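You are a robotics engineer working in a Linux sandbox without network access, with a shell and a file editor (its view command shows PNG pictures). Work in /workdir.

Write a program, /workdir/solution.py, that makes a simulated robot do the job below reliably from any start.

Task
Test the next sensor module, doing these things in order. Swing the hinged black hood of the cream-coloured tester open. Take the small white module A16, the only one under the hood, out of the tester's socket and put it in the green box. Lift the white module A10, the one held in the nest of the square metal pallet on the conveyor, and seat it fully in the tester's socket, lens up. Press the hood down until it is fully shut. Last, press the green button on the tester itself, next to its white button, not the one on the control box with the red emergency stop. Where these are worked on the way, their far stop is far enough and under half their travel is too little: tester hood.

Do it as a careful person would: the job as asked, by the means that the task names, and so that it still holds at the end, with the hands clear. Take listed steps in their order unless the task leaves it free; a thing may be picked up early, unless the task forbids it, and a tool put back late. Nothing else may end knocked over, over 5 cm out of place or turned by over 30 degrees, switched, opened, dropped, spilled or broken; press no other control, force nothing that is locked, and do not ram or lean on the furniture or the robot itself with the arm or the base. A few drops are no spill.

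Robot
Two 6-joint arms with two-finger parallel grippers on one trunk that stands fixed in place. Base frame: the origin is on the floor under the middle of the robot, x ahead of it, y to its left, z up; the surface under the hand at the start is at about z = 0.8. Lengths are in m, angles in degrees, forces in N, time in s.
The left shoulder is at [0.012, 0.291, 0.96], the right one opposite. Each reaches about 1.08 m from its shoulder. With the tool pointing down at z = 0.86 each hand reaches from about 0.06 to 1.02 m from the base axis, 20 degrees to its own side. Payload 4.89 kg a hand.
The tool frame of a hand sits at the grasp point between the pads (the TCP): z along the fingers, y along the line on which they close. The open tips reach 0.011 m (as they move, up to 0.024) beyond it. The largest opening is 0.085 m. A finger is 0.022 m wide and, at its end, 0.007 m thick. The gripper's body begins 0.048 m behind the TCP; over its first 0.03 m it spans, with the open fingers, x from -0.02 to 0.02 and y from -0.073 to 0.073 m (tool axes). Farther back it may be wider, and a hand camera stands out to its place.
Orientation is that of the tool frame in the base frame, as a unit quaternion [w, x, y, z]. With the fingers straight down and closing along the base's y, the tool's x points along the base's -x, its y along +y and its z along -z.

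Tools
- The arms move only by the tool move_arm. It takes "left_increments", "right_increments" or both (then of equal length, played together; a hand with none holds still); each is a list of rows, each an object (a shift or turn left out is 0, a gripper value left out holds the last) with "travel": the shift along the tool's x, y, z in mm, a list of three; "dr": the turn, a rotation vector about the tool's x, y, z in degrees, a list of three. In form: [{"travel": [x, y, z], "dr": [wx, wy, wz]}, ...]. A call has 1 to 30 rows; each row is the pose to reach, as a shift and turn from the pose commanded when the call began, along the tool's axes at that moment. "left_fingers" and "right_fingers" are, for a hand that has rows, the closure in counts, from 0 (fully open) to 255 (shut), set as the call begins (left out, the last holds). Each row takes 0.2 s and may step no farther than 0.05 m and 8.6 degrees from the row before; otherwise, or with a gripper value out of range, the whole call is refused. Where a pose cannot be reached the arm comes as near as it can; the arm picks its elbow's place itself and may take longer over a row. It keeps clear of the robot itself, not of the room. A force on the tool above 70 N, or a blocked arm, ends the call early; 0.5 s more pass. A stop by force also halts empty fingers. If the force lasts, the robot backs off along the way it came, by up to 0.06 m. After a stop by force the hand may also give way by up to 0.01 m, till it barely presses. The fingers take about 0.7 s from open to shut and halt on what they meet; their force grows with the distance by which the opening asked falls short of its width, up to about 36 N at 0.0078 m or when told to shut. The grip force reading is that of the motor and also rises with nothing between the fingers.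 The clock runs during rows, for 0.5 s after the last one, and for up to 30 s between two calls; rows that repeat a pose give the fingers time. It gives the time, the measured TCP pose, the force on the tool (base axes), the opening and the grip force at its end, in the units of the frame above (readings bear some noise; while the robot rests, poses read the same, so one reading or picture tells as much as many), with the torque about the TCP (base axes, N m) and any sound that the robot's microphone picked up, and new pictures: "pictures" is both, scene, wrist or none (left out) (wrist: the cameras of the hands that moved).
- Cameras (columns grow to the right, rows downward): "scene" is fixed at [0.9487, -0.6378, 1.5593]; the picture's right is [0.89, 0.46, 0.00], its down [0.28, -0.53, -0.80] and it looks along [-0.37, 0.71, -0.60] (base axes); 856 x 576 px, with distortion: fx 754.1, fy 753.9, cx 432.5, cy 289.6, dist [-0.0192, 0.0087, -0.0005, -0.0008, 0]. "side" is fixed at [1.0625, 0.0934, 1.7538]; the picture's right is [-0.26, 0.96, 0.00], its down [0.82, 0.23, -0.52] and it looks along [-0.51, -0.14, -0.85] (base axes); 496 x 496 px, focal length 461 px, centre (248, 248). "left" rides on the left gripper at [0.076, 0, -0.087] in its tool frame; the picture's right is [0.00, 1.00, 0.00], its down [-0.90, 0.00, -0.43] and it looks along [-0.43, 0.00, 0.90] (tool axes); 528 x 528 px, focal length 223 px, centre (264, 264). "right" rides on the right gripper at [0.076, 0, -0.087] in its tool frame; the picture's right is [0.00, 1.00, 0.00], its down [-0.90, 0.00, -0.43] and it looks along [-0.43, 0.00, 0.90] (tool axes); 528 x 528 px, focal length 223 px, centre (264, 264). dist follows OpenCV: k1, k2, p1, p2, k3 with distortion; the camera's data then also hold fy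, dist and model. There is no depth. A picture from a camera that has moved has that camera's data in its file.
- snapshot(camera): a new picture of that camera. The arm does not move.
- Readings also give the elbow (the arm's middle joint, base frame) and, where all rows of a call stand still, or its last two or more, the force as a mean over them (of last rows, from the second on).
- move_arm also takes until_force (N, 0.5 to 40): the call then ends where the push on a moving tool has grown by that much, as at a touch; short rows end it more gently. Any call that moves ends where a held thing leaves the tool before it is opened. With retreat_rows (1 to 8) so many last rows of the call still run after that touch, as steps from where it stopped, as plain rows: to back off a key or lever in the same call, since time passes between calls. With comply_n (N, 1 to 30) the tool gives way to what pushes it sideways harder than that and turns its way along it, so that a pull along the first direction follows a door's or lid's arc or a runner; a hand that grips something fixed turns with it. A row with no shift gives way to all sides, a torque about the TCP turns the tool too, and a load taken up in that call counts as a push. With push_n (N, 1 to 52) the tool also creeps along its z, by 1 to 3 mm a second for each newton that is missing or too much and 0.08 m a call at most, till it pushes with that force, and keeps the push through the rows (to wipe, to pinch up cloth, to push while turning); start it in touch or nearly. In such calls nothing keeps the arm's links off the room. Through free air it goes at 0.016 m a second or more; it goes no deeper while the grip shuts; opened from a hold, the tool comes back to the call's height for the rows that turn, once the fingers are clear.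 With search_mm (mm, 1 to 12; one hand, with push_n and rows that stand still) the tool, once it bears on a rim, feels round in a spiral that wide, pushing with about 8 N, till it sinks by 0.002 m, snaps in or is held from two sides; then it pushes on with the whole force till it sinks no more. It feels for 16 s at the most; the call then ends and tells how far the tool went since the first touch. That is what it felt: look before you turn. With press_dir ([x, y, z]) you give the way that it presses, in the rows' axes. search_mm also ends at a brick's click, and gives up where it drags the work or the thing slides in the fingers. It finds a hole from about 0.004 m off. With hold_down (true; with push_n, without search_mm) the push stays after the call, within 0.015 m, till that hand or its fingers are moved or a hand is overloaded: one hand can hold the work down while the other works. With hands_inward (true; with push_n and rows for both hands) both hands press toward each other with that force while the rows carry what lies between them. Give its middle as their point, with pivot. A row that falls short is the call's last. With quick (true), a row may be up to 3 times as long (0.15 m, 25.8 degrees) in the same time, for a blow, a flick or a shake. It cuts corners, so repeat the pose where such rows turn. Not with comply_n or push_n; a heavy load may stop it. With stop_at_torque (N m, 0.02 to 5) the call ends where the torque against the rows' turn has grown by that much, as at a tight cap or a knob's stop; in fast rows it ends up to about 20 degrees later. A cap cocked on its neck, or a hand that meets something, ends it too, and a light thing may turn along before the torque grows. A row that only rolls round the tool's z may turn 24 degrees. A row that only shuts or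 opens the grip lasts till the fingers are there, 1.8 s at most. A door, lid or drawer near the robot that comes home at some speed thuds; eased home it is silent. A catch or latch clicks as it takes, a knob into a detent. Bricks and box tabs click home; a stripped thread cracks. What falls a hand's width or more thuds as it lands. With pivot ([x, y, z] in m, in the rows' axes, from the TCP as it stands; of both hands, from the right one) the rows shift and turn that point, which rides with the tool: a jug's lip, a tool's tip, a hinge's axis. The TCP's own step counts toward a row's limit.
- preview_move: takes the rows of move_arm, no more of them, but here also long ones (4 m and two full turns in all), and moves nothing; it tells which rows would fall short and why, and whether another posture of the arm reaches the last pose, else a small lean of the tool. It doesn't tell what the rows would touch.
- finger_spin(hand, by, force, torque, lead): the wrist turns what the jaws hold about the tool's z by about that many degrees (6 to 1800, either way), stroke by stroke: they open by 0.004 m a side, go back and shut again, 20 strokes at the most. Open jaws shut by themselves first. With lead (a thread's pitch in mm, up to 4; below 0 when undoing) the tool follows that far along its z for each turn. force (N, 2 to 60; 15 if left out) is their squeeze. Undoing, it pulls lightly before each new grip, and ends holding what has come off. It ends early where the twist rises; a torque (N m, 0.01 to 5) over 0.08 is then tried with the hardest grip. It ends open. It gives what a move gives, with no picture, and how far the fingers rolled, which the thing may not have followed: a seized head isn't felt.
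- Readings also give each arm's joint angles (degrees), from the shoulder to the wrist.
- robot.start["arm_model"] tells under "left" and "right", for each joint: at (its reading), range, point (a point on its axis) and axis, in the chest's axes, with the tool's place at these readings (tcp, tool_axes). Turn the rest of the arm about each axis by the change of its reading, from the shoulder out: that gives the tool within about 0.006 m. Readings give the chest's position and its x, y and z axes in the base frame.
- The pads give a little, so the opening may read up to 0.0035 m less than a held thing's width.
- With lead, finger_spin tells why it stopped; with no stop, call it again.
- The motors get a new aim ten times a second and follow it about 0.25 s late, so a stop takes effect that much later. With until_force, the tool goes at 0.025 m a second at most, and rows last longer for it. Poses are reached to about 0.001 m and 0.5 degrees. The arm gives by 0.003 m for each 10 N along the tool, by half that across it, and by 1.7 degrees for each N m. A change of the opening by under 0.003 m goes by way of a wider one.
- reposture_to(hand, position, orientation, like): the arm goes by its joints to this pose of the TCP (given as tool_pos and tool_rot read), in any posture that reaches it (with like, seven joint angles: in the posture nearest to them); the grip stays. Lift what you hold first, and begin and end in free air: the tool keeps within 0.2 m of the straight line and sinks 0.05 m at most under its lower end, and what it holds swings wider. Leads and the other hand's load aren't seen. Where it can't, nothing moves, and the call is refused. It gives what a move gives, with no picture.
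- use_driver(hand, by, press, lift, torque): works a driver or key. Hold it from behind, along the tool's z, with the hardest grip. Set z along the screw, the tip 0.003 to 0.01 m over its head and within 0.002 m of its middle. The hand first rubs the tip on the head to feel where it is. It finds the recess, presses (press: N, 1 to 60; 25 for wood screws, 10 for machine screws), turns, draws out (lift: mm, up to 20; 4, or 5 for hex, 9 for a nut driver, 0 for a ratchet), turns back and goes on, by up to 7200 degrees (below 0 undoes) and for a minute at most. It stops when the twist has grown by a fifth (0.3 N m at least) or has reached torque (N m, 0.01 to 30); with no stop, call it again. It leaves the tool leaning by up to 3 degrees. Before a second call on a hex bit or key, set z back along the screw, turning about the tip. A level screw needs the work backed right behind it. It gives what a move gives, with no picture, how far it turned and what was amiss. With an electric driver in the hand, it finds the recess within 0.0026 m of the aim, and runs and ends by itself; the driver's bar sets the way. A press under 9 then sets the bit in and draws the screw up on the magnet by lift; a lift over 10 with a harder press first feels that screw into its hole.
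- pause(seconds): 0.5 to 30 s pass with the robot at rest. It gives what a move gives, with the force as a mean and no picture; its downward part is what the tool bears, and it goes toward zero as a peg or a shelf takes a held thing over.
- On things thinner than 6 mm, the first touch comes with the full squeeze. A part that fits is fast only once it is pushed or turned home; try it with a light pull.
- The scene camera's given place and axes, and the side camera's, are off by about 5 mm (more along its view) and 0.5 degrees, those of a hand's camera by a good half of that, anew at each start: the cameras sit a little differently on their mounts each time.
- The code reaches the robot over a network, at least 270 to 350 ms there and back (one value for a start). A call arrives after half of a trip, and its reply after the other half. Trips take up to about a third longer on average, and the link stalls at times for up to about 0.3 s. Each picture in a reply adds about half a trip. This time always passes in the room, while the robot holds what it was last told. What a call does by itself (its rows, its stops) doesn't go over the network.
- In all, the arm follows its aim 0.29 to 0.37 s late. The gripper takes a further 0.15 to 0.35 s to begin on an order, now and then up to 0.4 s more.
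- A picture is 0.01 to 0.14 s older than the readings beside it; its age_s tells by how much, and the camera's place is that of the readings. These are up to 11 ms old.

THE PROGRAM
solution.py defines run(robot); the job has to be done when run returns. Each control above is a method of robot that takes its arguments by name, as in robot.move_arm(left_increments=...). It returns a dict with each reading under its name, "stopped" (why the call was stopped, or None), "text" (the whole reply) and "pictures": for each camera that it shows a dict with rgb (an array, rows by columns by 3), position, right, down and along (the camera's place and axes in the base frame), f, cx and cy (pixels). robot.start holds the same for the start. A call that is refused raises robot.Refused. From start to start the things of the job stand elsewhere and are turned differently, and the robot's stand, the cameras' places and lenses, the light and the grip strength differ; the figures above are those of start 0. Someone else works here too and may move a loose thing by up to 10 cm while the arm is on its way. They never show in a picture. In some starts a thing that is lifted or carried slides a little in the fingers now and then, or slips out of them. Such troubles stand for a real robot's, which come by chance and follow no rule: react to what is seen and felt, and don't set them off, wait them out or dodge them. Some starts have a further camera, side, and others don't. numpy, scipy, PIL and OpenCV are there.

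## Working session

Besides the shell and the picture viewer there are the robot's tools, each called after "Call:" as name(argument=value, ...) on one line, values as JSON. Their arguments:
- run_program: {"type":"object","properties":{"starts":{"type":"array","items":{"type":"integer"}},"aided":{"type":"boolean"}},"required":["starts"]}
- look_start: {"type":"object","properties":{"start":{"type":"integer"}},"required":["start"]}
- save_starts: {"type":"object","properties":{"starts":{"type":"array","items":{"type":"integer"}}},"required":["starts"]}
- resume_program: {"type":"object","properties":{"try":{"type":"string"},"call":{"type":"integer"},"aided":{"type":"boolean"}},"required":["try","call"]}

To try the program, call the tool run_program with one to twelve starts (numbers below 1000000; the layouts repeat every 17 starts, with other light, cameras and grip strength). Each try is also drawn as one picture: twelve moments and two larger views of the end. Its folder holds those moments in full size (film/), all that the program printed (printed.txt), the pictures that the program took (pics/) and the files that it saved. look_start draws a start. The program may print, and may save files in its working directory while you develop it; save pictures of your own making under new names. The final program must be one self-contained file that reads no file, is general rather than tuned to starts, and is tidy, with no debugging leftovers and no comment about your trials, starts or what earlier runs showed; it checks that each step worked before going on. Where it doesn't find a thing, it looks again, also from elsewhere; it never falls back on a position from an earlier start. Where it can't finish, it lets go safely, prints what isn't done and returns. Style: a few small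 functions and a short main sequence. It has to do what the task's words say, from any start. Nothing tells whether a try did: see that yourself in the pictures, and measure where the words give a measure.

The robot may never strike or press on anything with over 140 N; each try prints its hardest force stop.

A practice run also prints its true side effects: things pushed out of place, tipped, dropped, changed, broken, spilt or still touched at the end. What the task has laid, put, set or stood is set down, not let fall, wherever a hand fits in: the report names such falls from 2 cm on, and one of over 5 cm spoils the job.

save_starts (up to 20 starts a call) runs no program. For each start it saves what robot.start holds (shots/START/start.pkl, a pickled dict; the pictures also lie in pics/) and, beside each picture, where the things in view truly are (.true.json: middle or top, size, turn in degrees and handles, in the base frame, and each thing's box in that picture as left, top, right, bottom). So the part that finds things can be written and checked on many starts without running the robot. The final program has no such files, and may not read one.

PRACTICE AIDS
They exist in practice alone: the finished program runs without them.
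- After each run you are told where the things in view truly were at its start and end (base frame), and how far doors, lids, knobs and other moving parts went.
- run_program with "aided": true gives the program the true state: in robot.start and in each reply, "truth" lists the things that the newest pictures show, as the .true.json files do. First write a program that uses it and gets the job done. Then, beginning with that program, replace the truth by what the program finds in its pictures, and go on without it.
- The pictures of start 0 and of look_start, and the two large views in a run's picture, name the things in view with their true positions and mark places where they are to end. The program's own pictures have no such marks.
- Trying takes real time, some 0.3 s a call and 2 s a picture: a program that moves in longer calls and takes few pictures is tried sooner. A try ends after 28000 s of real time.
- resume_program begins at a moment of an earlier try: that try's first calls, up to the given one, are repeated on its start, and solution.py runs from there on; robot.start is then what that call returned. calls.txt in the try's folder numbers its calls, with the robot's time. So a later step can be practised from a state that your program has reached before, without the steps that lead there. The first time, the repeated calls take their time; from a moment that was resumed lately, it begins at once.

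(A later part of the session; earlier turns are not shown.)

```bash
cd /workdir/dev; ls; cat mk.sh; wc -l vis.py main4.py dbg*.py; cat main4.py | sed -n 1,420p
```

```text
a.png
armmodel.py
ba.py
base.py
cal.py
common.py
dbg.py
ds.py
e1.py
e2.py
e3.py
e4.py
ev.sh
gather.py
inhand.py
lg.sh
lk.py
m0.png
m12.png
m6.png
main1.py
main2.py
main3.py
main4.py
main4_a.py
mk.sh
mont.py
summ.py
sv.py
t1.py
t10.py
t11.py
t12.py
t13.py
t14.py
t15.py
t16.py
t17.py
t18.py
t19.py
t2.py
t3.py
t4.py
t5.py
t6.py
t7.py
t8.py
t9.py
tv.py
tv2.py
tv3.py
vis.py
vis_b.py
vis_old.py
#!/bin/bash
# usage: mk.sh [forced left] [forced right] [max z]
cd /workdir/dev
{ cat vis.py main4.py; sed "s/FORCE_LEFT/${1:-0}/; s/FORCE_RIGHT/${2:-0}/; s/MAXZ/${3:-0.6}/" dbg.py; } > ../solution.py
python3 -c "import sys; sys.path.insert(0,'/workdir'); import solution" && echo built
  294 vis.py
  572 main4.py
   86 dbg.py
  952 total


def find(name, least, views, shape, *where):
    """Search one view after another until the shape matches at least that well."""
    for view in views:
        pose = search(view, shape, *where)
        if pose.score >= least:
            return pose
    raise Unfinished(f"{name} is not to be seen")


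def wording(view, tester):
    """The tester's display as it reads now."""
    points = tester.at(-93.5, -28, -2) + tester.rot.apply(grid((7, 28, 0), 0.5) * MM)
    return points, cv2.remap(view.image(points[0], 0.0015), *view.pixels(points), cv2.INTER_LINEAR)[0]


def shows(view, word):
    points, expected = word
    return likeness(view, view.image(points[0], 0.0015), points, expected, grid((3, 3, 0), 0.5) * MM).max() > 0.8


def changes(before, after, tester):
    """Where on the bench, tester or conveyor two pictures from one spot differ, the strongest changes first."""
    x, y, _ = (grid((370, 450, 0), 5) + (-70, 250, 0)).T
    z = np.select([x > 108, (x > -156) & (x < 52) & (np.abs(y) < 69)], [118, 9], -32)
    places = tester.pos + tester.rot.apply(np.stack([x, y, z], 1) * MM)
    corners = after.eye + np.array([(0.05, -0.15, -0.28), (0.05, 0.15, -0.28), (0.25, 0.15, -0.28), (0.25, -0.15, -0.28)])
    warp = cv2.getPerspectiveTransform(*(np.vstack(view.pixels(corners)).T.copy() for view in (before, after)))
    old = cv2.warpPerspective(before.tones, warp, after.tones.shape[1::-1], borderMode=cv2.BORDER_REPLICATE)
    old, new = (cv2.GaussianBlur(image, (0, 0), 1) for image in (old, after.tones))
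    new -= np.median(new - old, axis=(0, 1))
    slack = np.ones((5, 5), np.uint8)
    change = np.maximum(np.maximum(new - cv2.dilate(old, slack), cv2.erode(old, slack) - new), 0).sum(2)
    change[int(after.last_row):] = 0
    strength = cv2.remap(cv2.GaussianBlur(change, (0, 0), 6), *after.pixels(places), cv2.INTER_LINEAR)[0]
    for _ in range(4):
        if strength.max() > 0.05:
            place = places[strength.argmax()]
            strength[np.linalg.norm(places - place, axis=1) < 0.035] = 0
            yield place


def sight_module(view, guess):
    """Best match of a module that lies near a point, whichever way up."""
    tilts = [turn(Y, a) for a in (0, 25, -25, 100, -100)] + [turn(X, a) for a in (90, -90, 136, -136)]
    rotations = [yaw * tilt for tilt in tilts for yaw in yaws(0, 340, 20)]
    return search(view, MODULE, guess, (0.018, 0.018), rotations, 0.0018, 0.001, (X, Y, Z))


def triangulate(views, module):
    """Correct a module seen in the first view, along the line of sight above all, by the other views."""
    shifts = np.linspace(-0.2, 0.2, 61)[:, None] * (module.pos - views[0].eye)
    scores = sum(likeness(view, view.image(module.pos, 0.002), *view.template(MODULE, module, 0.002), shifts)
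                 for view in views)
    return refine(views, MODULE, Pose(module.pos + shifts[scores.argmax()], module.rot), 0.0008, (X, Y, Z), (X, Y, Z))


# ---------------------------------------------------------------- moving
FULL_OPEN = 0.0852


class Unfinished(Exception):
    """A step could not be done; the message says why."""


class Lost(Unfinished):
    """A thing is not in the fingers, or not at its place, though it should be."""


def above(point, yaw=0.0, lean=0.0, spin=0.0):
    """Tool pose at a point, fingers down, its body leaning by `lean` towards the heading `yaw`."""
    return Pose(np.array(point, float), turn(Z, yaw) * turn(Y, lean) * turn(Z, spin) * turn(Y, 180))


def over(thing, x, y, z):
    return above(thing.at(x, y, z), thing.yaw)


def apart(a, b):
    """Distance between two points as seen from above."""
    return np.linalg.norm((a - b)[:2])


def wrap(degrees):
    return (degrees + 180) % 360 - 180


class Hand:
    """An arm with its gripper and camera; `load` is the pose of the held module in the tool's frame."""

    def __init__(self, robot, side):
        self.robot, self.side, self.reply, self.load = robot, side, robot.start, None
        self.offset = camera_offset(robot.start["pictures"][side], self.tool, self.opening)
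        self.aim = self.tool

    @property
    def tool(self):
        w, x, y, z = self.reply[f"{self.side}_tool_rot"]
        return Pose(np.array(self.reply[f"{self.side}_tool_pos"], float), Rotation.from_quat([x, y, z, w]))

    @property
    def opening(self):
        return self.reply[f"{self.side}_opening"]

    @property
    def module(self):
        return Pose(self.tool.at(*self.load.pos / MM), self.tool.rot * self.load.rot)

    def play(self, poses, width=None, **options):
        """One call of the arm, a row for each pose; True if it ended at a touch."""
        options[f"{self.side}_increments"] = [
            {"travel": (self.aim.local(p.pos) / MM).tolist(),
             "dr": np.degrees((self.aim.rot.inv() * p.rot).as_rotvec()).tolist()} for p in poses]
        if width is not None:
            options[f"{self.side}_fingers"] = int(round(255 * (1 - width / FULL_OPEN)))
        self.reply = self.robot.move_arm(**options)
        stopped = self.reply["stopped"] or ""
        self.aim = self.tool if stopped else poses[-1]
        if "left the tool" in stopped or self.load and self.opening < 0.005:
            raise Lost("the fingers have lost their hold")
        if stopped and "until_force" not in options:
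            raise Unfinished(stopped)
        if np.linalg.norm(self.tool.pos - self.aim.pos) > 0.02:
            raise Unfinished("the arm does not reach its goal")
        return bool(stopped)

    def move(self, *way, step=0.03, **options):
        """Go through the poses on straight lines; True if that ended at a touch."""
        poses, last = [], self.aim
        for pose in way:
            swing = np.degrees((last.rot.inv() * pose.rot).magnitude())
            count = int(max(1, np.ceil(np.linalg.norm(pose.pos - last.pos) / step), np.ceil(swing / 7)))
            blend = Slerp([0, 1], Rotation.concatenate([last.rot, pose.rot]))
            poses += [Pose(last.pos + (pose.pos - last.pos) * t, blend(t)) for t in np.arange(1, count + 1) / count]
            last = pose
        poses += [last] * 2
        return any(self.play(poses[i:i + 30], **options) for i in range(0, len(poses), 30))

    def touch(self, pose, force=5, step=0.005, **options):
        """Go slowly to a pose; True if the hand met something on the way and stopped there."""
        return self.move(pose, step=step, until_force=force, **options)

    def settle(self, pose, **options):
        """Like touch, and take out what the arm misses the pose by."""
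        for _ in range(3):
            if self.touch(pose, **options):
                return True
            self.aim = Pose(self.tool.pos, self.aim.rot)
            if np.linalg.norm(self.tool.pos - pose.pos) < 0.8 * MM:
                break
        return False

    def rise(self, mm):
        self.move(self.aim.raised(mm), step=0.012)

    def fingers(self, width):
        self.play([self.aim] * 4, width)

    def release(self):
        self.load = None
        self.fingers(min(FULL_OPEN, self.opening + 0.01))
        self.rise(45)

    def look(self, clear_from=22, kind=View):
        """A picture of the hand's camera, without the rows from `clear_from` mm along the fingers back."""
        reply = self.robot.snapshot(camera=self.side)
        view = kind(reply["pictures"][self.side], self.tool.rot.apply(self.offset))
        view.last_row = view.pixels(self.tool.at(11, 0, clear_from)[None])[1].item()
        return view

    def views(self, *poses, clear_from=22):
        for pose in poses:
            self.move(pose)
            yield self.look(clear_from)

    def sight_load(self, direction):
        """Measure the held module's place along one direction."""
        seen = refine([self.look(-20)], MODULE, self.module, 0.0007, (direction,), ())
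        self.load = Pose(self.tool.local(seen.pos), self.load.rot)


class Route:
    """A line of stops (mm from the socket) between which a hand can travel safely."""

    def __init__(self, hand, tester, stops):
        self.hand, self.tester, self.before = hand, tester, {}
        self.low = [over(tester, *stop) for stop in stops]
        self.high = [over(tester, x, y, max(z + 40, 155)) for x, y, z in stops]

    def nearest(self, point):
        return int(np.argmin([apart(stop.pos, point) for stop in self.low]))

    def go(self, goal):
        """Go to a stop: low if the hand is loaded, else high and with open fingers."""
        here, stops = self.hand.aim, self.low if self.hand.load else self.high
        start = self.nearest(here.pos)
        way = stops[start:goal + 1] or stops[goal:start + 1][::-1]
        lift = max(0, way[0].pos[2] - here.pos[2]) / MM
        self.hand.move(here.raised(lift), *way, width=None if self.hand.load else FULL_OPEN)

    def can_reach(self, point):
        """The post beside the conveyor is in the way of the left forearm."""
        x, y, _ = self.tester.local(point) / MM
        return self.hand.side == "right" or not (-210 < x < 132 and 75 < y < 472)

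    def survey(self, *stops):
        """Keep a picture from these stops, against which a dropped module will stand out."""
        for stop in stops:
            self.go(stop)
            self.before[stop] = self.hand.look(-20, EdgeView)


# ---------------------------------------------------------------- finding a loose module
def inspect(route, guess):
    """The exact pose of the module near a point, from two close pictures; from the sides if it is hidden."""
    hand = route.hand
    for yaw in (0, 90, -90):
        shifts = turn(Z, yaw).apply([(-0.045, 0, 0), (0, 0.045, 0), (0, -0.045, 0), (0.045, 0, 0)])
        views = []
        for spot in (guess, next(filter(route.can_reach, guess + shifts), guess)):
            hand.touch(above(spot + 0.078 * Z, yaw), 8, 0.01, width=FULL_OPEN)
            views.append(hand.look(-20, EdgeView))
        module = max((triangulate(pair, sight_module(pair[0], guess)) for pair in (views, views[::-1])),
                     key=lambda pose: pose.score)
        if module.score > 0.47:
            return module
    raise Lost("the module is not to be seen")


def is_new(route, module):
    """False for a module that the survey already showed, such as a spare one."""
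    return all(refine([view], MODULE, module, 0.001).score < module.score - 0.12 for view in route.before.values())


def sightings(route, last_place):
    """Where a lost module may be: where things have changed since the survey, or still at its last place."""
    here = route.hand.aim.pos
    if apart(here, last_place) < 0.06:
        yield last_place
    for stop in sorted(route.before, key=lambda stop: apart(route.low[stop].pos, here)):
        route.go(stop)
        view = route.hand.look(-20, EdgeView)
        seen = [sight_module(view, place) for place in changes(route.before[stop], view, route.tester)]
        for module in sorted(seen, key=lambda pose: -pose.score):
            if module.score > 0.44 and (apart(module.pos, last_place) < 0.02 or is_new(route, module)):
                yield module.pos
    yield last_place


def recover(route, last_place):
    """Find the module that the hand has lost."""
    hand = route.hand
    if hand.load and hand.opening > 0.005:
        with contextlib.suppress(Lost):
            last_place = put_down(hand)
    hand.load = None
    for place in filter(route.can_reach, sightings(route, last_place)):
        route.go(route.nearest(place))
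        with contextlib.suppress(Lost):
            module = inspect(route, place)
            if apart(module.pos, last_place) < 0.02 or is_new(route, module):
                return module
    raise Unfinished("the module is lost, or lies where the arm cannot get at it")


# ---------------------------------------------------------------- handling a module
GREEN_BUTTON, WHITE_BUTTON, TRIM_DIAL, HOOD_FRONT = (-130, -50, 3), (-130, -17, 3), (-122, 37, 14), (-22, 0, 39)
TIPS = 23


def heading(module):
    """Yaw of the hand that takes a module squarely; a fallen one then has its lens towards the camera."""
    x, y, _ = module.rot.apply(Z)
    return module.yaw if module.tilt < 45 else np.degrees(np.arctan2(-y, -x))


def extent(module, direction):
    """How far (mm) a module reaches from its middle in a direction."""
    d = module.rot.inv().apply(direction)
    return max(np.abs(d) @ (solid.high - solid.low) + d @ (solid.high + solid.low) for solid in MODULE) / 2 / MM


def grips(module, back):
    """Tool poses and widths (mm) with which to take a module `back` mm behind its middle, square ones first."""
    for angle in (0, 180, 90, -90):
        yaw, lean = wrap(heading(module) + angle), 20 if module.tilt > 100 and angle == 0 else 0
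        tool = above(module.at(-back, 0, 0), yaw, -lean)
        left, right = (extent(module, tool.rot.apply(side)) for side in (Y, -Y))
        depth = (extent(module, -Z) - 4 - 11 * np.sin(np.radians(lean))) / np.cos(np.radians(lean))
        if abs(yaw) < 100:
            yield Pose(tool.at(0, (left - right) / 2, depth - TIPS), tool.rot), left + right


def spares_controls(tester, grip, width):
    """Whether the open fingers, and their way to shut, stay off the tester's buttons and dial."""
    for control, radius in ((GREEN_BUTTON, 9), (WHITE_BUTTON, 9), (TRIM_DIAL, 13)):
        x, y, z = grip.local(tester.at(*control)) / MM
        if z < TIPS + 2 and np.hypot(max(abs(x) - 11, 0), max(abs(abs(y) - width / 2 - 6) - 6, 0)) < radius:
            return False
    return True


def close_on(hand, grip, width, slack):
    """Straddle a thing and close on it, a little higher if the fingers meet something else; False without room."""
    hand.touch(grip.raised(60), 8, 0.01)
    if hand.settle(grip.raised(30), width=(width + slack) * MM) or hand.settle(grip):
        hand.rise(1.5)
    while hand.tool.pos[2] < grip.pos[2] + 4 * MM:
        hand.fingers(0)
        if 0.018 < hand.opening < (width + 1.3) * MM:
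            return True
        if hand.opening < 0.018:
            hand.release()
            raise Lost("the fingers have missed the module")
        hand.fingers((width + slack) * MM)
        hand.rise(1.5)
    hand.rise(45)
    return False


def pick(route, module, back=0):
    hand = route.hand
    for slack, (grip, width) in itertools.product((12, 6), grips(module, back)):
        if spares_controls(route.tester, grip, width) and close_on(hand, grip, width, slack):
            hand.load = Pose(hand.tool.local(module.pos) * (1, 0, 1), hand.tool.rot.inv() * module.rot)
            hand.sight_load(grip.rot.apply(X))
            return hand.rise(12)
    raise Lost("there is no room for the fingers beside the module")


def put_down(hand):
    """Lower the load until it rests, and let go; gives where it lies."""
    hand.touch(Pose(np.array([*hand.aim.pos[:2], BENCH_HEIGHT + 0.01]), hand.aim.rot), 4, 0.004)
    place = hand.module.pos
    hand.release()
    return place


def is_askew(hand):
    return abs(wrap(heading(hand.module) - hand.tool.yaw)) > 45


def has_slid(hand):
    hand.sight_load(Z)
    return hand.load.pos[2] > 16.5 * MM or abs(hand.opening - 0.034) > 2 * MM


def set_straight(route):
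    """Lay a module that is held the wrong way on the open bench, nearer to lens up and the right way round."""
    hand, spot = route.hand, route.low[BENCH_STOP].pos
    route.go(BENCH_STOP)
    if is_askew(hand):
        hand.move(above(spot, -wrap(heading(hand.module) - hand.tool.yaw) / 2))
    else:
        x, _, z = hand.load.rot.apply(Z)
        hand.move(above(spot, 0, np.clip(np.degrees(np.arctan2(x, -z)), -30, 60)))
    place = put_down(hand)
    hand.move(above(spot + 0.03 * Z))
    return place


def carry_to_tester(route, box):
    """Bring the load in front of the socket; False if it has slid and is over a clear spot on the way."""
    for stop in REST_STOPS:
        if stop >= route.nearest(route.hand.aim.pos) and apart(route.low[stop].pos, box.pos) > 0.11:
            route.go(stop)
            if has_slid(route.hand):
                return False
    return True


def seat(hand, socket, loaded):
    """Lower the module until it is in the socket, trying a little aside where it lands on a guide."""
    for x, y in ((0, 0), (2, 0), (-2, 0), (0, 2), (0, -2)):
        square = over(socket, x, y, 0)
        goal = Pose(square.pos - square.rot.apply(hand.load.pos), square.rot)
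        hand.move(goal.raised(12), step=0.015)
        hand.settle(goal.raised(10))
        hand.touch(goal.raised(-6), 6, 0.002)
        hand.sight_load(Z)
        if hand.module.pos[2] < socket.pos[2] + 1.8 * MM and shows(hand.look(), loaded):
            break
    hand.release()


def is_seated(module, socket):
    return np.all(np.abs(socket.local(module.pos)) < (0.0025, 0.0025, 0.003)) and module.tilt < 6


def is_inside(module, box):
    return np.all(np.abs(box.local(module.pos)) < (0.035, 0.05, 0.03))


# ---------------------------------------------------------------- working the tester
def handle(tester, angle, back=17):
    """Tool pose that holds the hood's handle with the hood open by that angle."""
    bar = tester.at(*(np.array([39, 0, 0]) + turn(Y, angle).apply([-98, 0, 28])))
    tool = above(bar, tester.yaw, -15, 90)
    return Pose(tool.at(0, 0, -back), tool.rot)


def swing_hood(hand, tester, first, last):
    """Lead the hood by its handle from one angle to another; True if the handle was held all the way."""
    hand.move(over(tester, -20, 0, 150), handle(tester, first, 55), width=0.019)
    hand.settle(handle(tester, first, 45))
    hand.touch(handle(tester, first), 8)
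    hand.fingers(0)
    with contextlib.suppress(Lost):
        if 0.005 < hand.opening < 0.011:
            hand.move(*[handle(tester, a) for a in first + (last - first) * np.sin(np.linspace(0, np.pi / 2, 26)[1:])])
    held = 0.005 < hand.opening < 0.011
    hand.fingers(0.018)
    hand.move(Pose(hand.aim.at(0, 0, -43), hand.aim.rot), over(tester, -20, 0, 150))
    return held


def press(hand, tester, spot, force):
    """Press with shut fingers on a spot of the tester; gives a picture from above it."""
    x, y, top = spot
```

```bash
cd /workdir/dev; cat vis.py
```

```text
import contextlib
import itertools
from collections import namedtuple

import cv2
import numpy as np
from scipy.spatial.transform import Rotation, Slerp

MM = 0.001
X, Y, Z = np.eye(3)


def turn(axis, degrees):
    return Rotation.from_rotvec(np.radians(degrees) * axis)


class Pose(namedtuple("Pose", "pos rot score", defaults=[1.0])):
    """Place and orientation of a thing, with how well the pictures bear it out."""

    def at(self, *mm):
        return self.pos + self.rot.apply(np.array(mm, float) * MM)

    def local(self, points):
        return self.rot.inv().apply(points - self.pos)

    def raised(self, mm):
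        return Pose(self.pos + mm * MM * Z, self.rot)

    @property
    def tilt(self):
        return np.degrees(np.arccos(np.clip(self.rot.apply(Z)[2], -1, 1)))

    @property
    def yaw(self):
        x, y, _ = self.rot.apply(Y)
        return np.degrees(np.arctan2(-x, y))


# ---------------------------------------------------------------- what the things look like
# Shapes are lists of blocks and studs, in mm. The tester's origin is the middle of its socket's top,
# the box's is on the bench, and the others have theirs in the middle of the module that they hold.
Solid = namedtuple("Solid", "low high top side round")


def block(x0, x1, y0, y1, z0, z1, top, side=None):
    return Solid(np.array([x0, y0, z0]) * MM, np.array([x1, y1, z1]) * MM, top, side or top, False)


def stud(x, y, radius, z0, z1, top, side=None):
    return block(x - radius, x + radius, y - radius, y + radius, z0, z1, top, side)._replace(round=True)


BENCH, CREAM, BLACK, STEEL = (130, 130, 112), (190, 186, 178), (36, 38, 38), (125, 122, 110)
BRASS, GREEN, WHITE, OLIVE = (165, 145, 75), (35, 110, 55), (165, 160, 160), (120, 116, 90)
RIM, SHADE = (160, 156, 125), (70, 68, 50)
MODULE = [
    block(-11, 11, -17, 17, -13, -11.4, (35, 90, 48)),
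    *[block(-11.2, -8.8, y - 1.2, y + 1.2, -13.2, -11.2, (130, 105, 45)) for y in np.linspace(-11.5, 11.5, 6)],
    block(-9.6, 10.2, -16.5, 16.5, -11.4, -2.2, WHITE, (120, 116, 112)),
    block(-8, -0.2, 6, 15.5, -3, -2.1, (35, 75, 45)),
    block(-7.5, -0.7, 6.3, 8.3, -3, -2, (120, 115, 55)),
    block(-6, -1.6, 9.8, 14.3, -3, -1.7, BLACK),
    block(3.7, 6.5, 6.5, 14.5, -3, -2.1, (110, 108, 108)),
    block(-0.5, 7, -16, -12.7, -3, -0.5, (40, 70, 130), (30, 40, 70)),
    stud(0, -3.7, 7, -3, 0.5, (55, 52, 46)),
    stud(0, -3.7, 8, 0.5, 2.5, (110, 106, 100), WHITE),
    stud(0, -3.7, 7, 2.5, 3.2, (55, 52, 46)),
    stud(0, -3.7, 4.8, 3, 13.5, (45, 45, 48), (55, 52, 46)),
]
SHUT_TESTER = [
    block(-176, 52, -80, 80, -45, -44, BENCH),
    block(-156, 52, -68.5, 68.5, -44, -4, CREAM, (150, 146, 138)),
    block(-107, -80, -62, 5.5, -4, -2, (32, 26, 22)),
    block(-99, -87.5, -55, -2, -3, -1.9, (130, 105, 60)),
    stud(-130, -50, 11, -4, 0, STEEL),
    stud(-130, -50, 8, 0, 3, (40, 135, 70)),
    stud(-130, -17, 11, -4, 0, STEEL),
    stud(-130, -17, 8, 0, 3, CREAM),
    stud(-122, 37, 11, -4, 4, BLACK),
    block(-134, -110, 34, 40, 4, 14, BLACK),
    block(-33, 33, -43, 43, -4, 39, (48, 50, 52), BLACK),
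    block(-62.5, -55.5, -28, 28, 24.5, 31.5, STEEL),
    block(-59, -33, -29.5, -22.5, 24.5, 31.5, STEEL),
    block(-59, -33, 22.5, 29.5, 24.5, 31.5, STEEL),
]
SOCKET = [
    block(-30, 28, -38, 38, -18, -17, CREAM),
    block(-21.3, 21.3, -29.3, 29.3, -17, -13, BLACK),
    block(-16, -12.3, -12.5, 12.5, -13, -10, BRASS),
    block(12.3, 16, -12.5, 12.5, -13, -10, BRASS),
    block(-9.5, 9.5, -22, -18.5, -13, -10, BRASS),
    block(-9.5, 9.5, 18.5, 22, -13, -10, BRASS),
]
NEST = MODULE + [
    block(-24, -20, -30, 30, -13, -4, RIM),
    block(-20, -8.5, -30, 30, -14, -13, (62, 60, 45)),
    block(-8.5, 13, -30, 30, -14, -13, (105, 105, 78)),
    block(12.5, 20, -30, 30, -13, -4, (125, 125, 95), (80, 78, 58)),
]
PALLET = MODULE + [
    block(-40, 75, -90, 100, -73, -72, BLACK),
    block(-45, 75, -65, 75, -43, -29, OLIVE),
    block(-24, 20, -60, 77, -29, -13, (100, 96, 72)),
    block(-24, -19, -60, 77, -13, -4, RIM, SHADE),
    block(12, 20, -39, 42, -13, -4, RIM, SHADE),
    block(-24, 12, -60, -39, -13, -4, RIM, SHADE),
    block(-24, 12, 42, 77, -13, -4, RIM, SHADE),
    block(-95, -46, -68, 100, -8, 7, (215, 208, 200), OLIVE),
    block(-90, -55, -110, -76, -38, -13, BLACK),
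    stud(52, 16, 8, -29, 1, (55, 52, 45)),
]
BOX = [
    block(-62, 62, -78, 78, -1, 0, BENCH),
    block(-42, 42, -57.5, 57.5, 0, 2, GREEN),
    block(-42, -40, -57.5, 57.5, 0, 34, GREEN),
    block(40, 42, -57.5, 57.5, 0, 34, GREEN),
    block(-42, 42, -57.5, -55.5, 0, 34, GREEN),
    block(-42, 42, 55.5, 57.5, 0, 34, GREEN),
]


# ---------------------------------------------------------------- seeing
def tones(rgb):
    """Lightness and two hues; exposure and colour cast only add a constant to them."""
    mix = np.array([[1 / 3, 1.3, 0.5], [1 / 3, -1.3, 0.5], [1 / 3, 0, -1]], np.float32)
    return np.log(np.asarray(rgb, np.float32) + 25) @ mix


def render(shape, pose, eye, across, spacing):
    """What an eye sees of a shape, on a square raster along `across`: points, colours and coverage."""
    eye, across, upward = pose.local(eye), pose.rot.inv().apply(across), np.abs(pose.rot.inv().apply(Z)).argmax()
    low, high = np.min([s.low for s in shape], 0), np.max([s.high for s in shape], 0)
    ticks = np.arange(-1, 1, spacing / (0.6 * np.linalg.norm(high - low))) * 0.6 * np.linalg.norm(high - low)
    rays = (low + high) / 2 - eye + np.stack(np.meshgrid(ticks, ticks), -1) @ across + 1e-9
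    depth, colour = np.full(rays.shape[:2], np.inf), np.zeros_like(rays)
    for solid in shape:
        ends = (np.array([solid.low, solid.high]) - eye)[:, None, None] / rays
        near, far = ends.min(0), ends.max(0)
        if solid.round:
            off, a = (eye - (solid.low + solid.high) / 2)[:2], (rays[..., :2] ** 2).sum(2)
            b = rays[..., :2] @ off / a
            half = np.sqrt(np.maximum(b * b - (off @ off - ((solid.high - solid.low)[0] / 2) ** 2) / a, 0))
            near[..., :2], far[..., :2] = (-b - half)[..., None], (-b + half)[..., None]
        meet = near.max(2)
        hit = (meet < far.min(2)) & (meet < depth)
        depth[hit] = meet[hit]
        colour[hit] = np.where((near[hit].argmax(1) == upward)[:, None], solid.top, solid.side)
    covered = np.isfinite(depth)
    points = (eye + rays * np.where(covered, depth, 1)[..., None]) @ pose.rot.as_matrix().T + pose.pos
    return points, colour, covered


def edges(image, blur):
    """How the tones change across each pixel, and the direction of that change whatever its sign."""
    smooth = cv2.GaussianBlur(image, (0, 0), blur)
    u, v = (blur * np.gradient(smooth, axis=axis) for axis in (1, 0))
    power = (u * u + v * v).sum(2, keepdims=True) + 0.07 ** 2
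    return np.dstack([u / np.sqrt(power), v / np.sqrt(power), ((u * u - v * v) / power).sum(2), (2 * u * v / power).sum(2)])


class View:
    """A picture with its camera's geometry, in which shapes are matched by their tones."""

    def __init__(self, picture, shift=0.0):
        self.tones = tones(picture["rgb"])
        self.eye = np.array(picture["position"], float) + shift
        self.axes = np.array([picture[k] for k in ("right", "down", "along")], float)
        self.focal = np.array([picture["f"], picture.get("fy", picture["f"])], np.float32)
        self.centre = np.array([picture["cx"], picture["cy"]], np.float32) - 0.5
        self.dist = np.array(picture.get("dist", np.zeros(5)), np.float32)
        self.last_row = len(self.tones) - 1

    def pixels(self, points, shifts=np.zeros((1, 3))):
        """Columns and rows of the points, one line for each shift of them all."""
        base, moved = ((points - self.eye) @ self.axes.T).astype(np.float32), (shifts @ self.axes.T).astype(np.float32)
        depth = np.maximum(base[:, 2] + moved[:, 2:], 0.01)
        x, y = (base[:, 0] + moved[:, :1]) / depth, (base[:, 1] + moved[:, 1:2]) / depth
        if self.dist.any():
            k1, k2, p1, p2, k3 = self.dist
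            r = np.minimum(x * x + y * y, 2)
            gain = 1 + r * (k1 + r * (k2 + r * k3)) + 2 * p1 * y + 2 * p2 * x
            x, y = x * gain + p2 * r, y * gain + p1 * r
        return x * self.focal[0] + self.centre[0], y * self.focal[1] + self.centre[1]

    def image(self, point, detail):
        """The tones, with anything finer than `detail` at that point smoothed away."""
        pixels = detail * self.focal[0] / np.linalg.norm(point - self.eye)
        return cv2.GaussianBlur(self.tones, (0, 0), max(0.6, 0.5 * float(pixels)))

    def template(self, shape, pose, detail):
        """Points on a shape, about `detail` apart, and what the image should hold at each."""
        sight = pose.pos - self.eye
        across = turn(sight / np.linalg.norm(sight), 20).apply(np.linalg.svd(sight[None])[2][1:])
        points, colour, covered = render(shape, pose, self.eye, across, detail)
        return points[covered], tones(colour[covered])


class EdgeView(View):
    """A picture in which shapes are matched by their edges, whatever lies behind them."""

    def image(self, point, detail):
        return edges(self.tones, float(0.7 * detail * self.focal[0] / ((point - self.eye) @ self.axes[2])))

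    def template(self, shape, pose, detail):
        points, colour, covered = render(shape, pose, self.eye, self.axes[:2], detail / 2)
        expected = np.mean([edges(tones(np.where(covered[..., None], colour, behind)), 1.4)
                            for behind in (BLACK, BENCH, CREAM, GREEN)], axis=0)
        near = cv2.dilate(covered.astype(np.uint8), np.ones((5, 5)))[::2, ::2] > 0
        return points[::2, ::2][near], expected[::2, ::2][near]


def likeness(view, image, points, expected, shifts):
    """Correlation of the picture with the expected tones, for each shift of the points."""
    scores = []
    for some in np.array_split(shifts, 1 + len(shifts) * len(points) // 200000):
        u, v = view.pixels(points, some)
        inside = ((u > 0) & (u < image.shape[1] - 1) & (v > 0) & (v < view.last_row)).astype(np.float32)
        found = cv2.remap(image, u, v, cv2.INTER_LINEAR) * inside[..., None]
        count = inside.sum(1) + 1e-3
        sum_f, sum_e = (inside[:, None] @ found)[:, 0], inside @ expected
        flat = found.reshape(len(some), -1)
        both = flat @ expected.ravel() - (sum_f * sum_e).sum(1) / count
        var_f = np.einsum("ij,ij->i", flat, flat) - (sum_f ** 2).sum(1) / count
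        var_e = inside @ (expected ** 2).sum(1) - (sum_e ** 2).sum(1) / count
        spread = np.sqrt((np.abs(var_f) + 0.004 * count) * (np.abs(var_e) + 1e-3))
        scores.append(both / spread * np.minimum(1, count / (0.75 * len(points))))
    return np.concatenate(scores)


def grid(reach, step):
    return np.array(list(itertools.product(*[np.arange(-(r // step), r // step + 1) * step for r in reach])))


def refine(views, shape, pose, detail, free=(X, Y), axes=(Z,)):
    """Climb to the nearest best match in the views, shifting along `free` and turning about `axes`."""
    images = [view.image(pose.pos, detail) for view in views]
    moves = np.array(list(itertools.product((0, -1, 1), repeat=len(free)))) @ np.array(free)
    for step in detail * np.array([2, 1, 1, 0.5, 0.25, 0.1]):
        seen = [view.template(shape, pose, detail) for view in views]
        seen = [(pose.local(points), expected) for points, expected in seen]
        angle = np.degrees(step / np.sqrt((seen[0][0] ** 2).sum(1).mean()))
        turns = [turn(Z, 0)] + [turn(axis, a) for axis in axes for a in (-angle, angle)]
        for _ in range(6):
            scores = np.mean([[likeness(view, image, pose.pos + (t * pose.rot).apply(arms), expected, moves * step) for t in turns]
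                              for view, image, (arms, expected) in zip(views, images, seen)], axis=0)
            i, j = np.unravel_index(scores.argmax(), scores.shape)
            pose = Pose(pose.pos + moves[j] * step, turns[i] * pose.rot, scores[i, j])
            if i == j == 0:
                break
    return pose


def search(view, shape, centre, reach, rotations, step, detail, axes=(Z,)):
    """Best match of a shape that rests within `reach` (x, y) of a point."""
    image, shifts, found = view.image(centre, 1.4 * step), grid((*reach, 0), step), []
    for rot in rotations:
        points, expected = view.template(shape, Pose(centre, rot), 1.4 * step)
        scores = likeness(view, image, points, expected, shifts)
        for _ in range(3):
            best = scores.argmax()
            found.append(Pose(centre + shifts[best], rot, scores[best]))
            scores[np.linalg.norm(shifts - shifts[best], axis=1) < 4 * step] = -1
    found.sort(key=lambda pose: -pose.score)
    return max((refine([view], shape, pose, detail, axes=axes) for pose in found[:4]), key=lambda pose: pose.score)


def yaws(first, last, step):
    return [turn(Z, a) for a in np.arange(first, last + 1, step)]


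def camera_offset(picture, tool, opening):
    """Where a hand's camera really sits (tool axes), from the grey edges of the open pads."""
    view, half = View(picture), opening / MM / 2
    bright, dark = [], []
    for side in (-1, 1):
        for z in np.linspace(-24, 4, 12):
            bright.append((11, side * (half + 1.9), z))
            dark.append((11, side * (half + 0.5), z))
        for z in np.linspace(-24, -5, 12):
            bright.append((11, side * (half + 5.7), z))
            dark.append((11, side * (half + 7.1), z))
        for y in side * np.linspace(half + 2.4, half + 5.2, 6):
            bright += [(11, y, -25.7), (11, y, 5.8)]
            dark += [(11, y, -27.3), (11, y, 8.2)]
    at_tip = np.array(bright)[:, 2] > 5
    light = cv2.GaussianBlur(view.tones[..., 0], (0, 0), 0.7)
    offset = np.zeros(3)
    for reach, step in (((9, 9, 14), 1), ((1, 1, 1.5), 0.125)):
        offsets = offset + grid(reach, step) * MM
        a, b = (cv2.remap(light, *view.pixels(np.array([tool.at(*p) for p in edge]), -tool.rot.apply(offsets)), cv2.INTER_LINEAR)
                for edge in (bright, dark))
        scores = np.tanh(np.where(at_tip, np.abs(a - b), a - b) / 0.4).mean(1)
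        offset = offsets[scores.argmax()]
    return offset
```

```bash
cd /workdir/dev; sed -n 418,580p main4.py; cat dbg.py; cat ev.sh lg.sh sv.py; ls /workdir /workdir/*/ | head -80
```

```text
def press(hand, tester, spot, force):
    """Press with shut fingers on a spot of the tester; gives a picture from above it."""
    x, y, top = spot
    hand.move(over(tester, x, y, 100), over(tester, x, y, top + 45), width=0)
    hand.settle(over(tester, x, y, top + 35))
    hand.touch(over(tester, x, y, top + 15), force, 0.002)
    hand.move(over(tester, x, y, 100), over(tester, -60, 0, 120))
    return hand.look()


# ---------------------------------------------------------------- the job
BENCH_HEIGHT = 0.8
UNLOAD_STOPS = [(-220, 30, 45), (-160, 0, 50), (0, 0, 50)]
LOAD_STOPS = [(160, 400, 170), (145, 460, 170), (50, 520, 170), (0, 520, 70), (-150, 520, 45), (-310, 520, 35),
              (-310, 300, 35), (-245, 130, 35), (-220, 15, 50), (-52, 0, 50)]
BENCH_STOP, REST_STOPS = 5, (5, 6, 9)
ROUNDS = 15


def find_tester(robot, left, right):
    pictures = robot.start["pictures"]
    views = (View(pictures[name]) for name in ("scene", "side", "right") if name in pictures)
    rough = find("the tester", 0.5, views, SHUT_TESTER, np.array([0.62, -0.05, BENCH_HEIGHT + 0.044]), (0.24, 0.4),
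                 yaws(-24, 24, 12), 0.008, 0.003)
    _, y, z = rough.local(left.tool.pos) / MM
    left.move(over(rough, -310, y, z), over(rough, -310, 520, 240))
    views = right.views(over(rough, -50, 0, 140), over(rough, 0, -40, 170), over(rough, -30, -80, 200))
    return find("the tester", 0.65, views, SHUT_TESTER, rough.pos, (0.04, 0.04), [rough.rot], 0.004, 0.0015)


def find_socket(hand, tester, shape):
    views = hand.views(over(tester, 0, 0, 70), over(tester, -10, 0, 100), over(tester, 0, -15, 80), clear_from=0)
    socket = find("the socket", 0.65, views, shape, tester.at(0, 0, 13), (0.012, 0.012), [tester.rot], 0.002, 0.0007)
    return Pose(socket.pos, tester.rot)


def find_box(hand, spot, reach):
    spots = [spot + offset for offset in ((0, 0, 0), (0.05, 0, 0.07), (0.05, -0.08, 0.1), (-0.02, 0.05, 0.12))]
    return find("the green box", 0.55, hand.views(*map(above, spots)), BOX, np.array([*spot[:2], BENCH_HEIGHT]),
                (reach, reach), yaws(-90, 60, 30), 0.008, 0.002)


def find_next_module(robot, hand, tester):
    pictures = robot.start["pictures"]
    views = itertools.chain((View(pictures[name]) for name in ("scene", "side") if name in pictures),
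                            hand.views(over(tester, 220, 440, 215)))
    rough = find("the pallet", 0.5, views, PALLET, tester.at(260, 420, 118), (0.13, 0.2), [tester.rot], 0.005, 0.002)
    views = hand.views(over(rough, 0, 0, 72), over(rough, 10, 15, 80), over(rough, -10, -15, 62), clear_from=0)
    module = find("the module in the nest", 0.45, views, NEST, rough.pos, (0.03, 0.03), [tester.rot], 0.002, 0.0006)
    return Pose(module.pos, tester.rot)


def open_hood(hand, tester):
    """Open the hood; gives the module under it."""
    if not any(swing_hood(hand, tester, 0, 103) for _ in range(3)):
        raise Unfinished("the fingers do not keep hold of the hood's handle")
    return find_socket(hand, tester, SOCKET + MODULE)


def lower_into_box(hand, box):
    """Set the load down in the box, wherever that is by now; gives the box and the module's place."""
    for _ in range(4):
        box = find_box(hand, box.pos + 0.08 * Z, 0.14)
        if apart(hand.aim.pos, box.pos) < 0.008:
            break
    hand.move(above(box.pos + 0.08 * Z))
    return box, put_down(hand)


def unload(hand, tester, module):
    """Move the module from the socket to the green box; gives the box."""
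    route = Route(hand, tester, UNLOAD_STOPS)
    route.survey(2, 0)
    box = find_box(hand, hand.aim.pos, 0.3)
    for _ in range(ROUNDS):
        try:
            hand.move(above(module.pos + 0.12 * Z))
            pick(route, module)
            route.go(0)
            box, place = lower_into_box(hand, box)
            module = inspect(route, place)
        except Lost:
            module = recover(route, module.pos)
        hand.rise(40)
        box = find_box(hand, box.pos + (0.03, 0, 0.13), 0.14)
        if is_inside(module, box):
            hand.move(over(tester, -200, 0, 155), over(tester, -120, -280, 200))
            return box
    raise Unfinished("the module does not stay in the fingers")


def load(robot, hand, tester, box, loaded):
    """Move the module from the pallet's nest into the socket."""
    route = Route(hand, tester, LOAD_STOPS)
    route.survey(9)
    socket = find_socket(hand, tester, SOCKET)
    route.survey(7, 6, 5, 3, 0)
    nest = module = find_next_module(robot, hand, tester)
    for _ in range(ROUNDS):
        try:
            pick(route, module, 3 if apart(module.pos, nest.pos) < 0.005 else 0)
            if module.tilt > 10 or is_askew(hand):
                module = inspect(route, set_straight(route))
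            elif not carry_to_tester(route, box):
                module = inspect(route, put_down(hand))
            else:
                seat(hand, socket, loaded)
                module = inspect(route, socket.pos)
        except Lost:
            module = recover(route, module.pos)
        if is_seated(module, socket) and shows(hand.look(-20), loaded):
            return route.go(6)
    raise Unfinished("the module does not come to sit in the socket")


def shut_hood(hand, tester, ready):
    if not any(swing_hood(hand, tester, 104, -1) or shows(hand.look(), ready) for _ in range(3)):
        raise Unfinished("the fingers do not keep hold of the hood's handle")
    if not any(shows(press(hand, tester, HOOD_FRONT, force), ready) for force in (15, 25)):
        raise Unfinished("the tester does not report the hood shut")


def start_test(hand, tester, ready):
    if all(shows(press(hand, tester, GREEN_BUTTON, force), ready) for force in (12, 18, 24)):
        raise Unfinished("the tester does not react to its green button")


def let_go(hand):
    with contextlib.suppress(Unfinished, hand.robot.Refused):
        if hand.load:
            put_down(hand)
        else:
            hand.release()


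def run(robot):
    left, right = Hand(robot, "left"), Hand(robot, "right")
    to_do = ["open the hood", "put A16 in the green box", "seat A10", "shut the hood", "press the green button"]
    try:
        tester = find_tester(robot, left, right)
        ready = wording(right.look(), tester)
        tested = open_hood(right, tester)
        loaded = wording(right.look(), tester)
        to_do.pop(0)
        box = unload(right, tester, tested)
        to_do.pop(0)
        load(robot, left, tester, box, loaded)
        to_do.pop(0)
        shut_hood(right, tester, ready)
        to_do.pop(0)
        start_test(right, tester, ready)
        print("The job is done.")
    except (Unfinished, robot.Refused) as reason:
        let_go(max(left, right, key=lambda hand: hand.reply["clock"]))
        print(f"Stopped: {reason}. Not done: {', '.join(to_do)}.")


import pickle as _pk, zlib as _zl
_N = [0]
_FORCE = dict(left=FORCE_LEFT, right=FORCE_RIGHT)
_RNG = [None]
def note(*a):
    with open("log.txt", "a") as f: print(*a, file=f)
def _mods(reply):
    return [t for t in reply.get("truth", []) if t["name"] == "sensor module" and not (abs(t["centre"][2] - 0.819) < 0.0015 and t["tilt"] == 0 and abs(t["yaw"] + 90) < 4 and t["centre"][0] > 0.5)]
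def _boxes(reply):
    return [(t["centre"], t["yaw"]) for t in reply.get("truth", []) if t["name"] == "green pass box"]
_play, _search, _run = Hand.play, search, run
def _lplay(h, poses, width=None, **o):
    try:
        return _play(h, poses, width, **o)
    finally:
        r = h.reply; aim = poses[-1]
        note("t=%.1f" % r["clock"], h.side[0], aim.pos.round(4), "err", ((h.tool.pos - aim.pos) / MM).round(1), np.degrees((h.tool.rot * aim.rot.inv()).as_rotvec()).round(1),
             "F", r[h.side + "_ft_force"], "w", h.opening, r.get("heard", ""), (r["stopped"] or "")[:160].replace("the force on the tool changed by as much as was asked", "TOUCH").split(";")[0])
def _dplay(h, poses, width=None, **o):
    rng = _RNG[0]
    if h.load and _FORCE[h.side] > 0 and "until_force" not in o and width is None and abs(h.opening - 0.034) < 0.002:
        last = h.aim.pos
        for i, p in enumerate(poses):
            d = np.linalg.norm((p.pos - last)[:2])
            if rng.random() < d / (MAXZ if h.side == "left" else 0.25) and p.tilt > 175:
                _FORCE[h.side] -= 1
                q = Pose(last + (p.pos - last) * rng.random(), turn(Y, rng.uniform(-6, 6)) * turn(X, rng.uniform(-4, 4)) * p.rot)
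                _lplay(h, poses[:i] + [Pose(q.pos, p.rot), q])
                load, h.load = h.load, None
                note("FORCED DROP", q.pos.round(3))
                _lplay(h, [p] + poses[i + 1:i + 4], 0.06); h.fingers(0)
                h.load = load
                raise Lost("forced")
            last = p.pos
    return _lplay(h, poses, width, **o)
Hand.play = _dplay
def search(view, shape, *a):
    p = _search(view, shape, *a)
    name = [k for k, v in globals().items() if isinstance(v, list) and k.isupper() and len(v) == len(shape) and all(x is y for x, y in zip(v, shape))]
    note("  FIT", name, p.pos.round(4), "yaw %.1f tilt %.0f" % (p.yaw, p.tilt), "score %.2f" % p.score, "from", np.round(a[0], 3))
    return p
def _trace(name, show=lambda r: r, owner=None):
    f = getattr(owner, name) if owner else globals()[name]
    def g(*a, **k):
        note(">", name)
        try: r = f(*a, **k)
        except Exception as e:
            note("<", name, "raised", repr(e)); raise
        note("<", name, show(r)); return r
    setattr(owner, name, g) if owner else globals().__setitem__(name, g)
_pose = lambda p: "%s yaw %.1f tilt %.1f head %.0f score %.2f" % (p.pos.round(4), p.yaw, p.tilt, heading(p), p.score)
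_trace("inspect", _pose)
for _n in ("pick", "put_down", "set_straight", "seat", "swing_hood", "carry_to_tester", "close_on"): _trace(_n)
_trace("press", lambda r: "")
_trace("recover", _pose)
_trace("is_new")
_sl = Hand.sight_load
def _dsl(h, d):
    _sl(h, d); note("  LOAD", d.round(1), (h.load.pos / MM).round(1))
Hand.sight_load = _dsl
def shows(view, word):
    points, expected = word
    s = likeness(view, view.image(points[0], 0.0015), points, expected, grid((3, 3, 0), 0.5) * MM).max()
    note("shows %.2f" % s); return s > 0.8
class _Spy:
    def __init__(s, robot): s._r = robot; s.hands = {}
    def __getattr__(s, k): return getattr(s._r, k)
    def snapshot(s, camera):
        reply = s._r.snapshot(camera=camera); h = s.hands.get(camera); pic = reply["pictures"][camera]
        e = dict(side=camera, pic={**pic, "rgb": cv2.imencode(".png", pic["rgb"])[1].tobytes()}, truth=reply.get("truth"))
        if h:
            e.update(offset=h.offset, tool=(h.tool.pos, h.tool.rot.as_quat()), w=h.opening)
            near = [t for t in _mods(reply) if np.linalg.norm(t["centre"] - h.tool.pos) < 0.4]
            note("  LOOK", _N[0], [((h.tool.local(np.array(t["centre"])) / MM).round(1).tolist(), t["centre"], t["yaw"], t["tilt"]) for t in near], _boxes(reply))
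        with open("look%02d.pkl" % _N[0], "wb") as f: _pk.dump(e, f)
        _N[0] += 1
        return reply
_init = Hand.__init__
def _dinit(h, robot, side, *a):
    _init(h, robot, side, *a); robot.hands[side] = h; note(side, "camera", (h.offset / MM).round(1))
Hand.__init__ = _dinit
def run(robot):
    _RNG[0] = np.random.default_rng(_zl.crc32(robot.start["pictures"]["scene"]["rgb"].tobytes()))
    _run(_Spy(robot))
#!/bin/bash
# events of runs: ev.sh prefix
for d in $(ls -d /workdir/runs/$1* | sort -V); do echo "== $(basename $d): $(tail -1 $d/printed.txt | cut -c1-110)"; awk '/^t=/{t=substr($1,3)+0; s=$2} /left the tool|FORCED/{sub(/F \[.*/,""); print "   ",$0} /^< (recover|close_on False|carry_to_tester False|set_straight|pick raised|inspect raised|swing_hood [^T])/{print "   ",t,s,$0}' $d/log.txt | sed -E 's/ +/ /g' | cut -c1-130 | head -${2:-12}; done
#!/bin/bash
# usage: lg.sh run from to
awk -v a=${2:-0} -v b=${3:-99999} '/^t=/{t=substr($1,3)+0} t>=a && t<=b' /workdir/runs/$1/log.txt | sed -E 's/ \[\(\[[-0-9., ]+\], [-0-9.]+\)\]$//; s/ +/ /g; s/\[ /[/g; s/ \]/]/g; s/stopped in row [0-9]+ \((left|right) hand\)://' | cut -c1-${4:-170}
from lk import *
run=sys.argv[1]; ims=[]
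for a in sys.argv[2:]:
    run,n=(a.split(':') if ':' in a else (run,a))
    v,tool,e=look(run,int(n)); im=v.rgb.copy(); cv2.putText(im,f'{run} {n}',(4,16),0,0.55,(255,255,0),1); ims.append(im)
save('a.png',tile(ims,3 if len(ims)!=4 else 2))
/workdir:
dev
pics
runs
shots
solution.py
start0

/workdir/dev/:
a.png
armmodel.py
ba.py
base.py
cal.py
common.py
dbg.py
ds.py
e1.py
e2.py
e3.py
e4.py
ev.sh
gather.py
inhand.py
lg.sh
lk.py
m0.png
m12.png
m6.png
main1.py
main2.py
main3.py
main4.py
main4_a.py
mk.sh
mont.py
summ.py
sv.py
t1.py
t10.py
t11.py
t12.py
t13.py
t14.py
t15.py
t16.py
t17.py
t18.py
t19.py
t2.py
t3.py
t4.py
t5.py
t6.py
t7.py
t8.py
t9.py
tv.py
tv2.py
tv3.py
vis.py
vis_b.py
vis_old.py

/workdir/pics/:

/workdir/runs/:
002_start1
003_start0
004_start0
005_start0
006_start0
006_start2
006_start5
007_start0
007_start2
007_start3
007_start4
007_start6
007_start7
```

```bash
cd /workdir/dev; sed -i 's/if apart(here, last_place) < 0.06:/if apart(here, last_place) < 0.15:/' main4.py; ./mk.sh 0 0; df -h /workdir | tail -1; du -sh /workdir/runs
```

```text
built
/dev/vda        252G  2.0G   80G   3% /
531M	/workdir/runs
```

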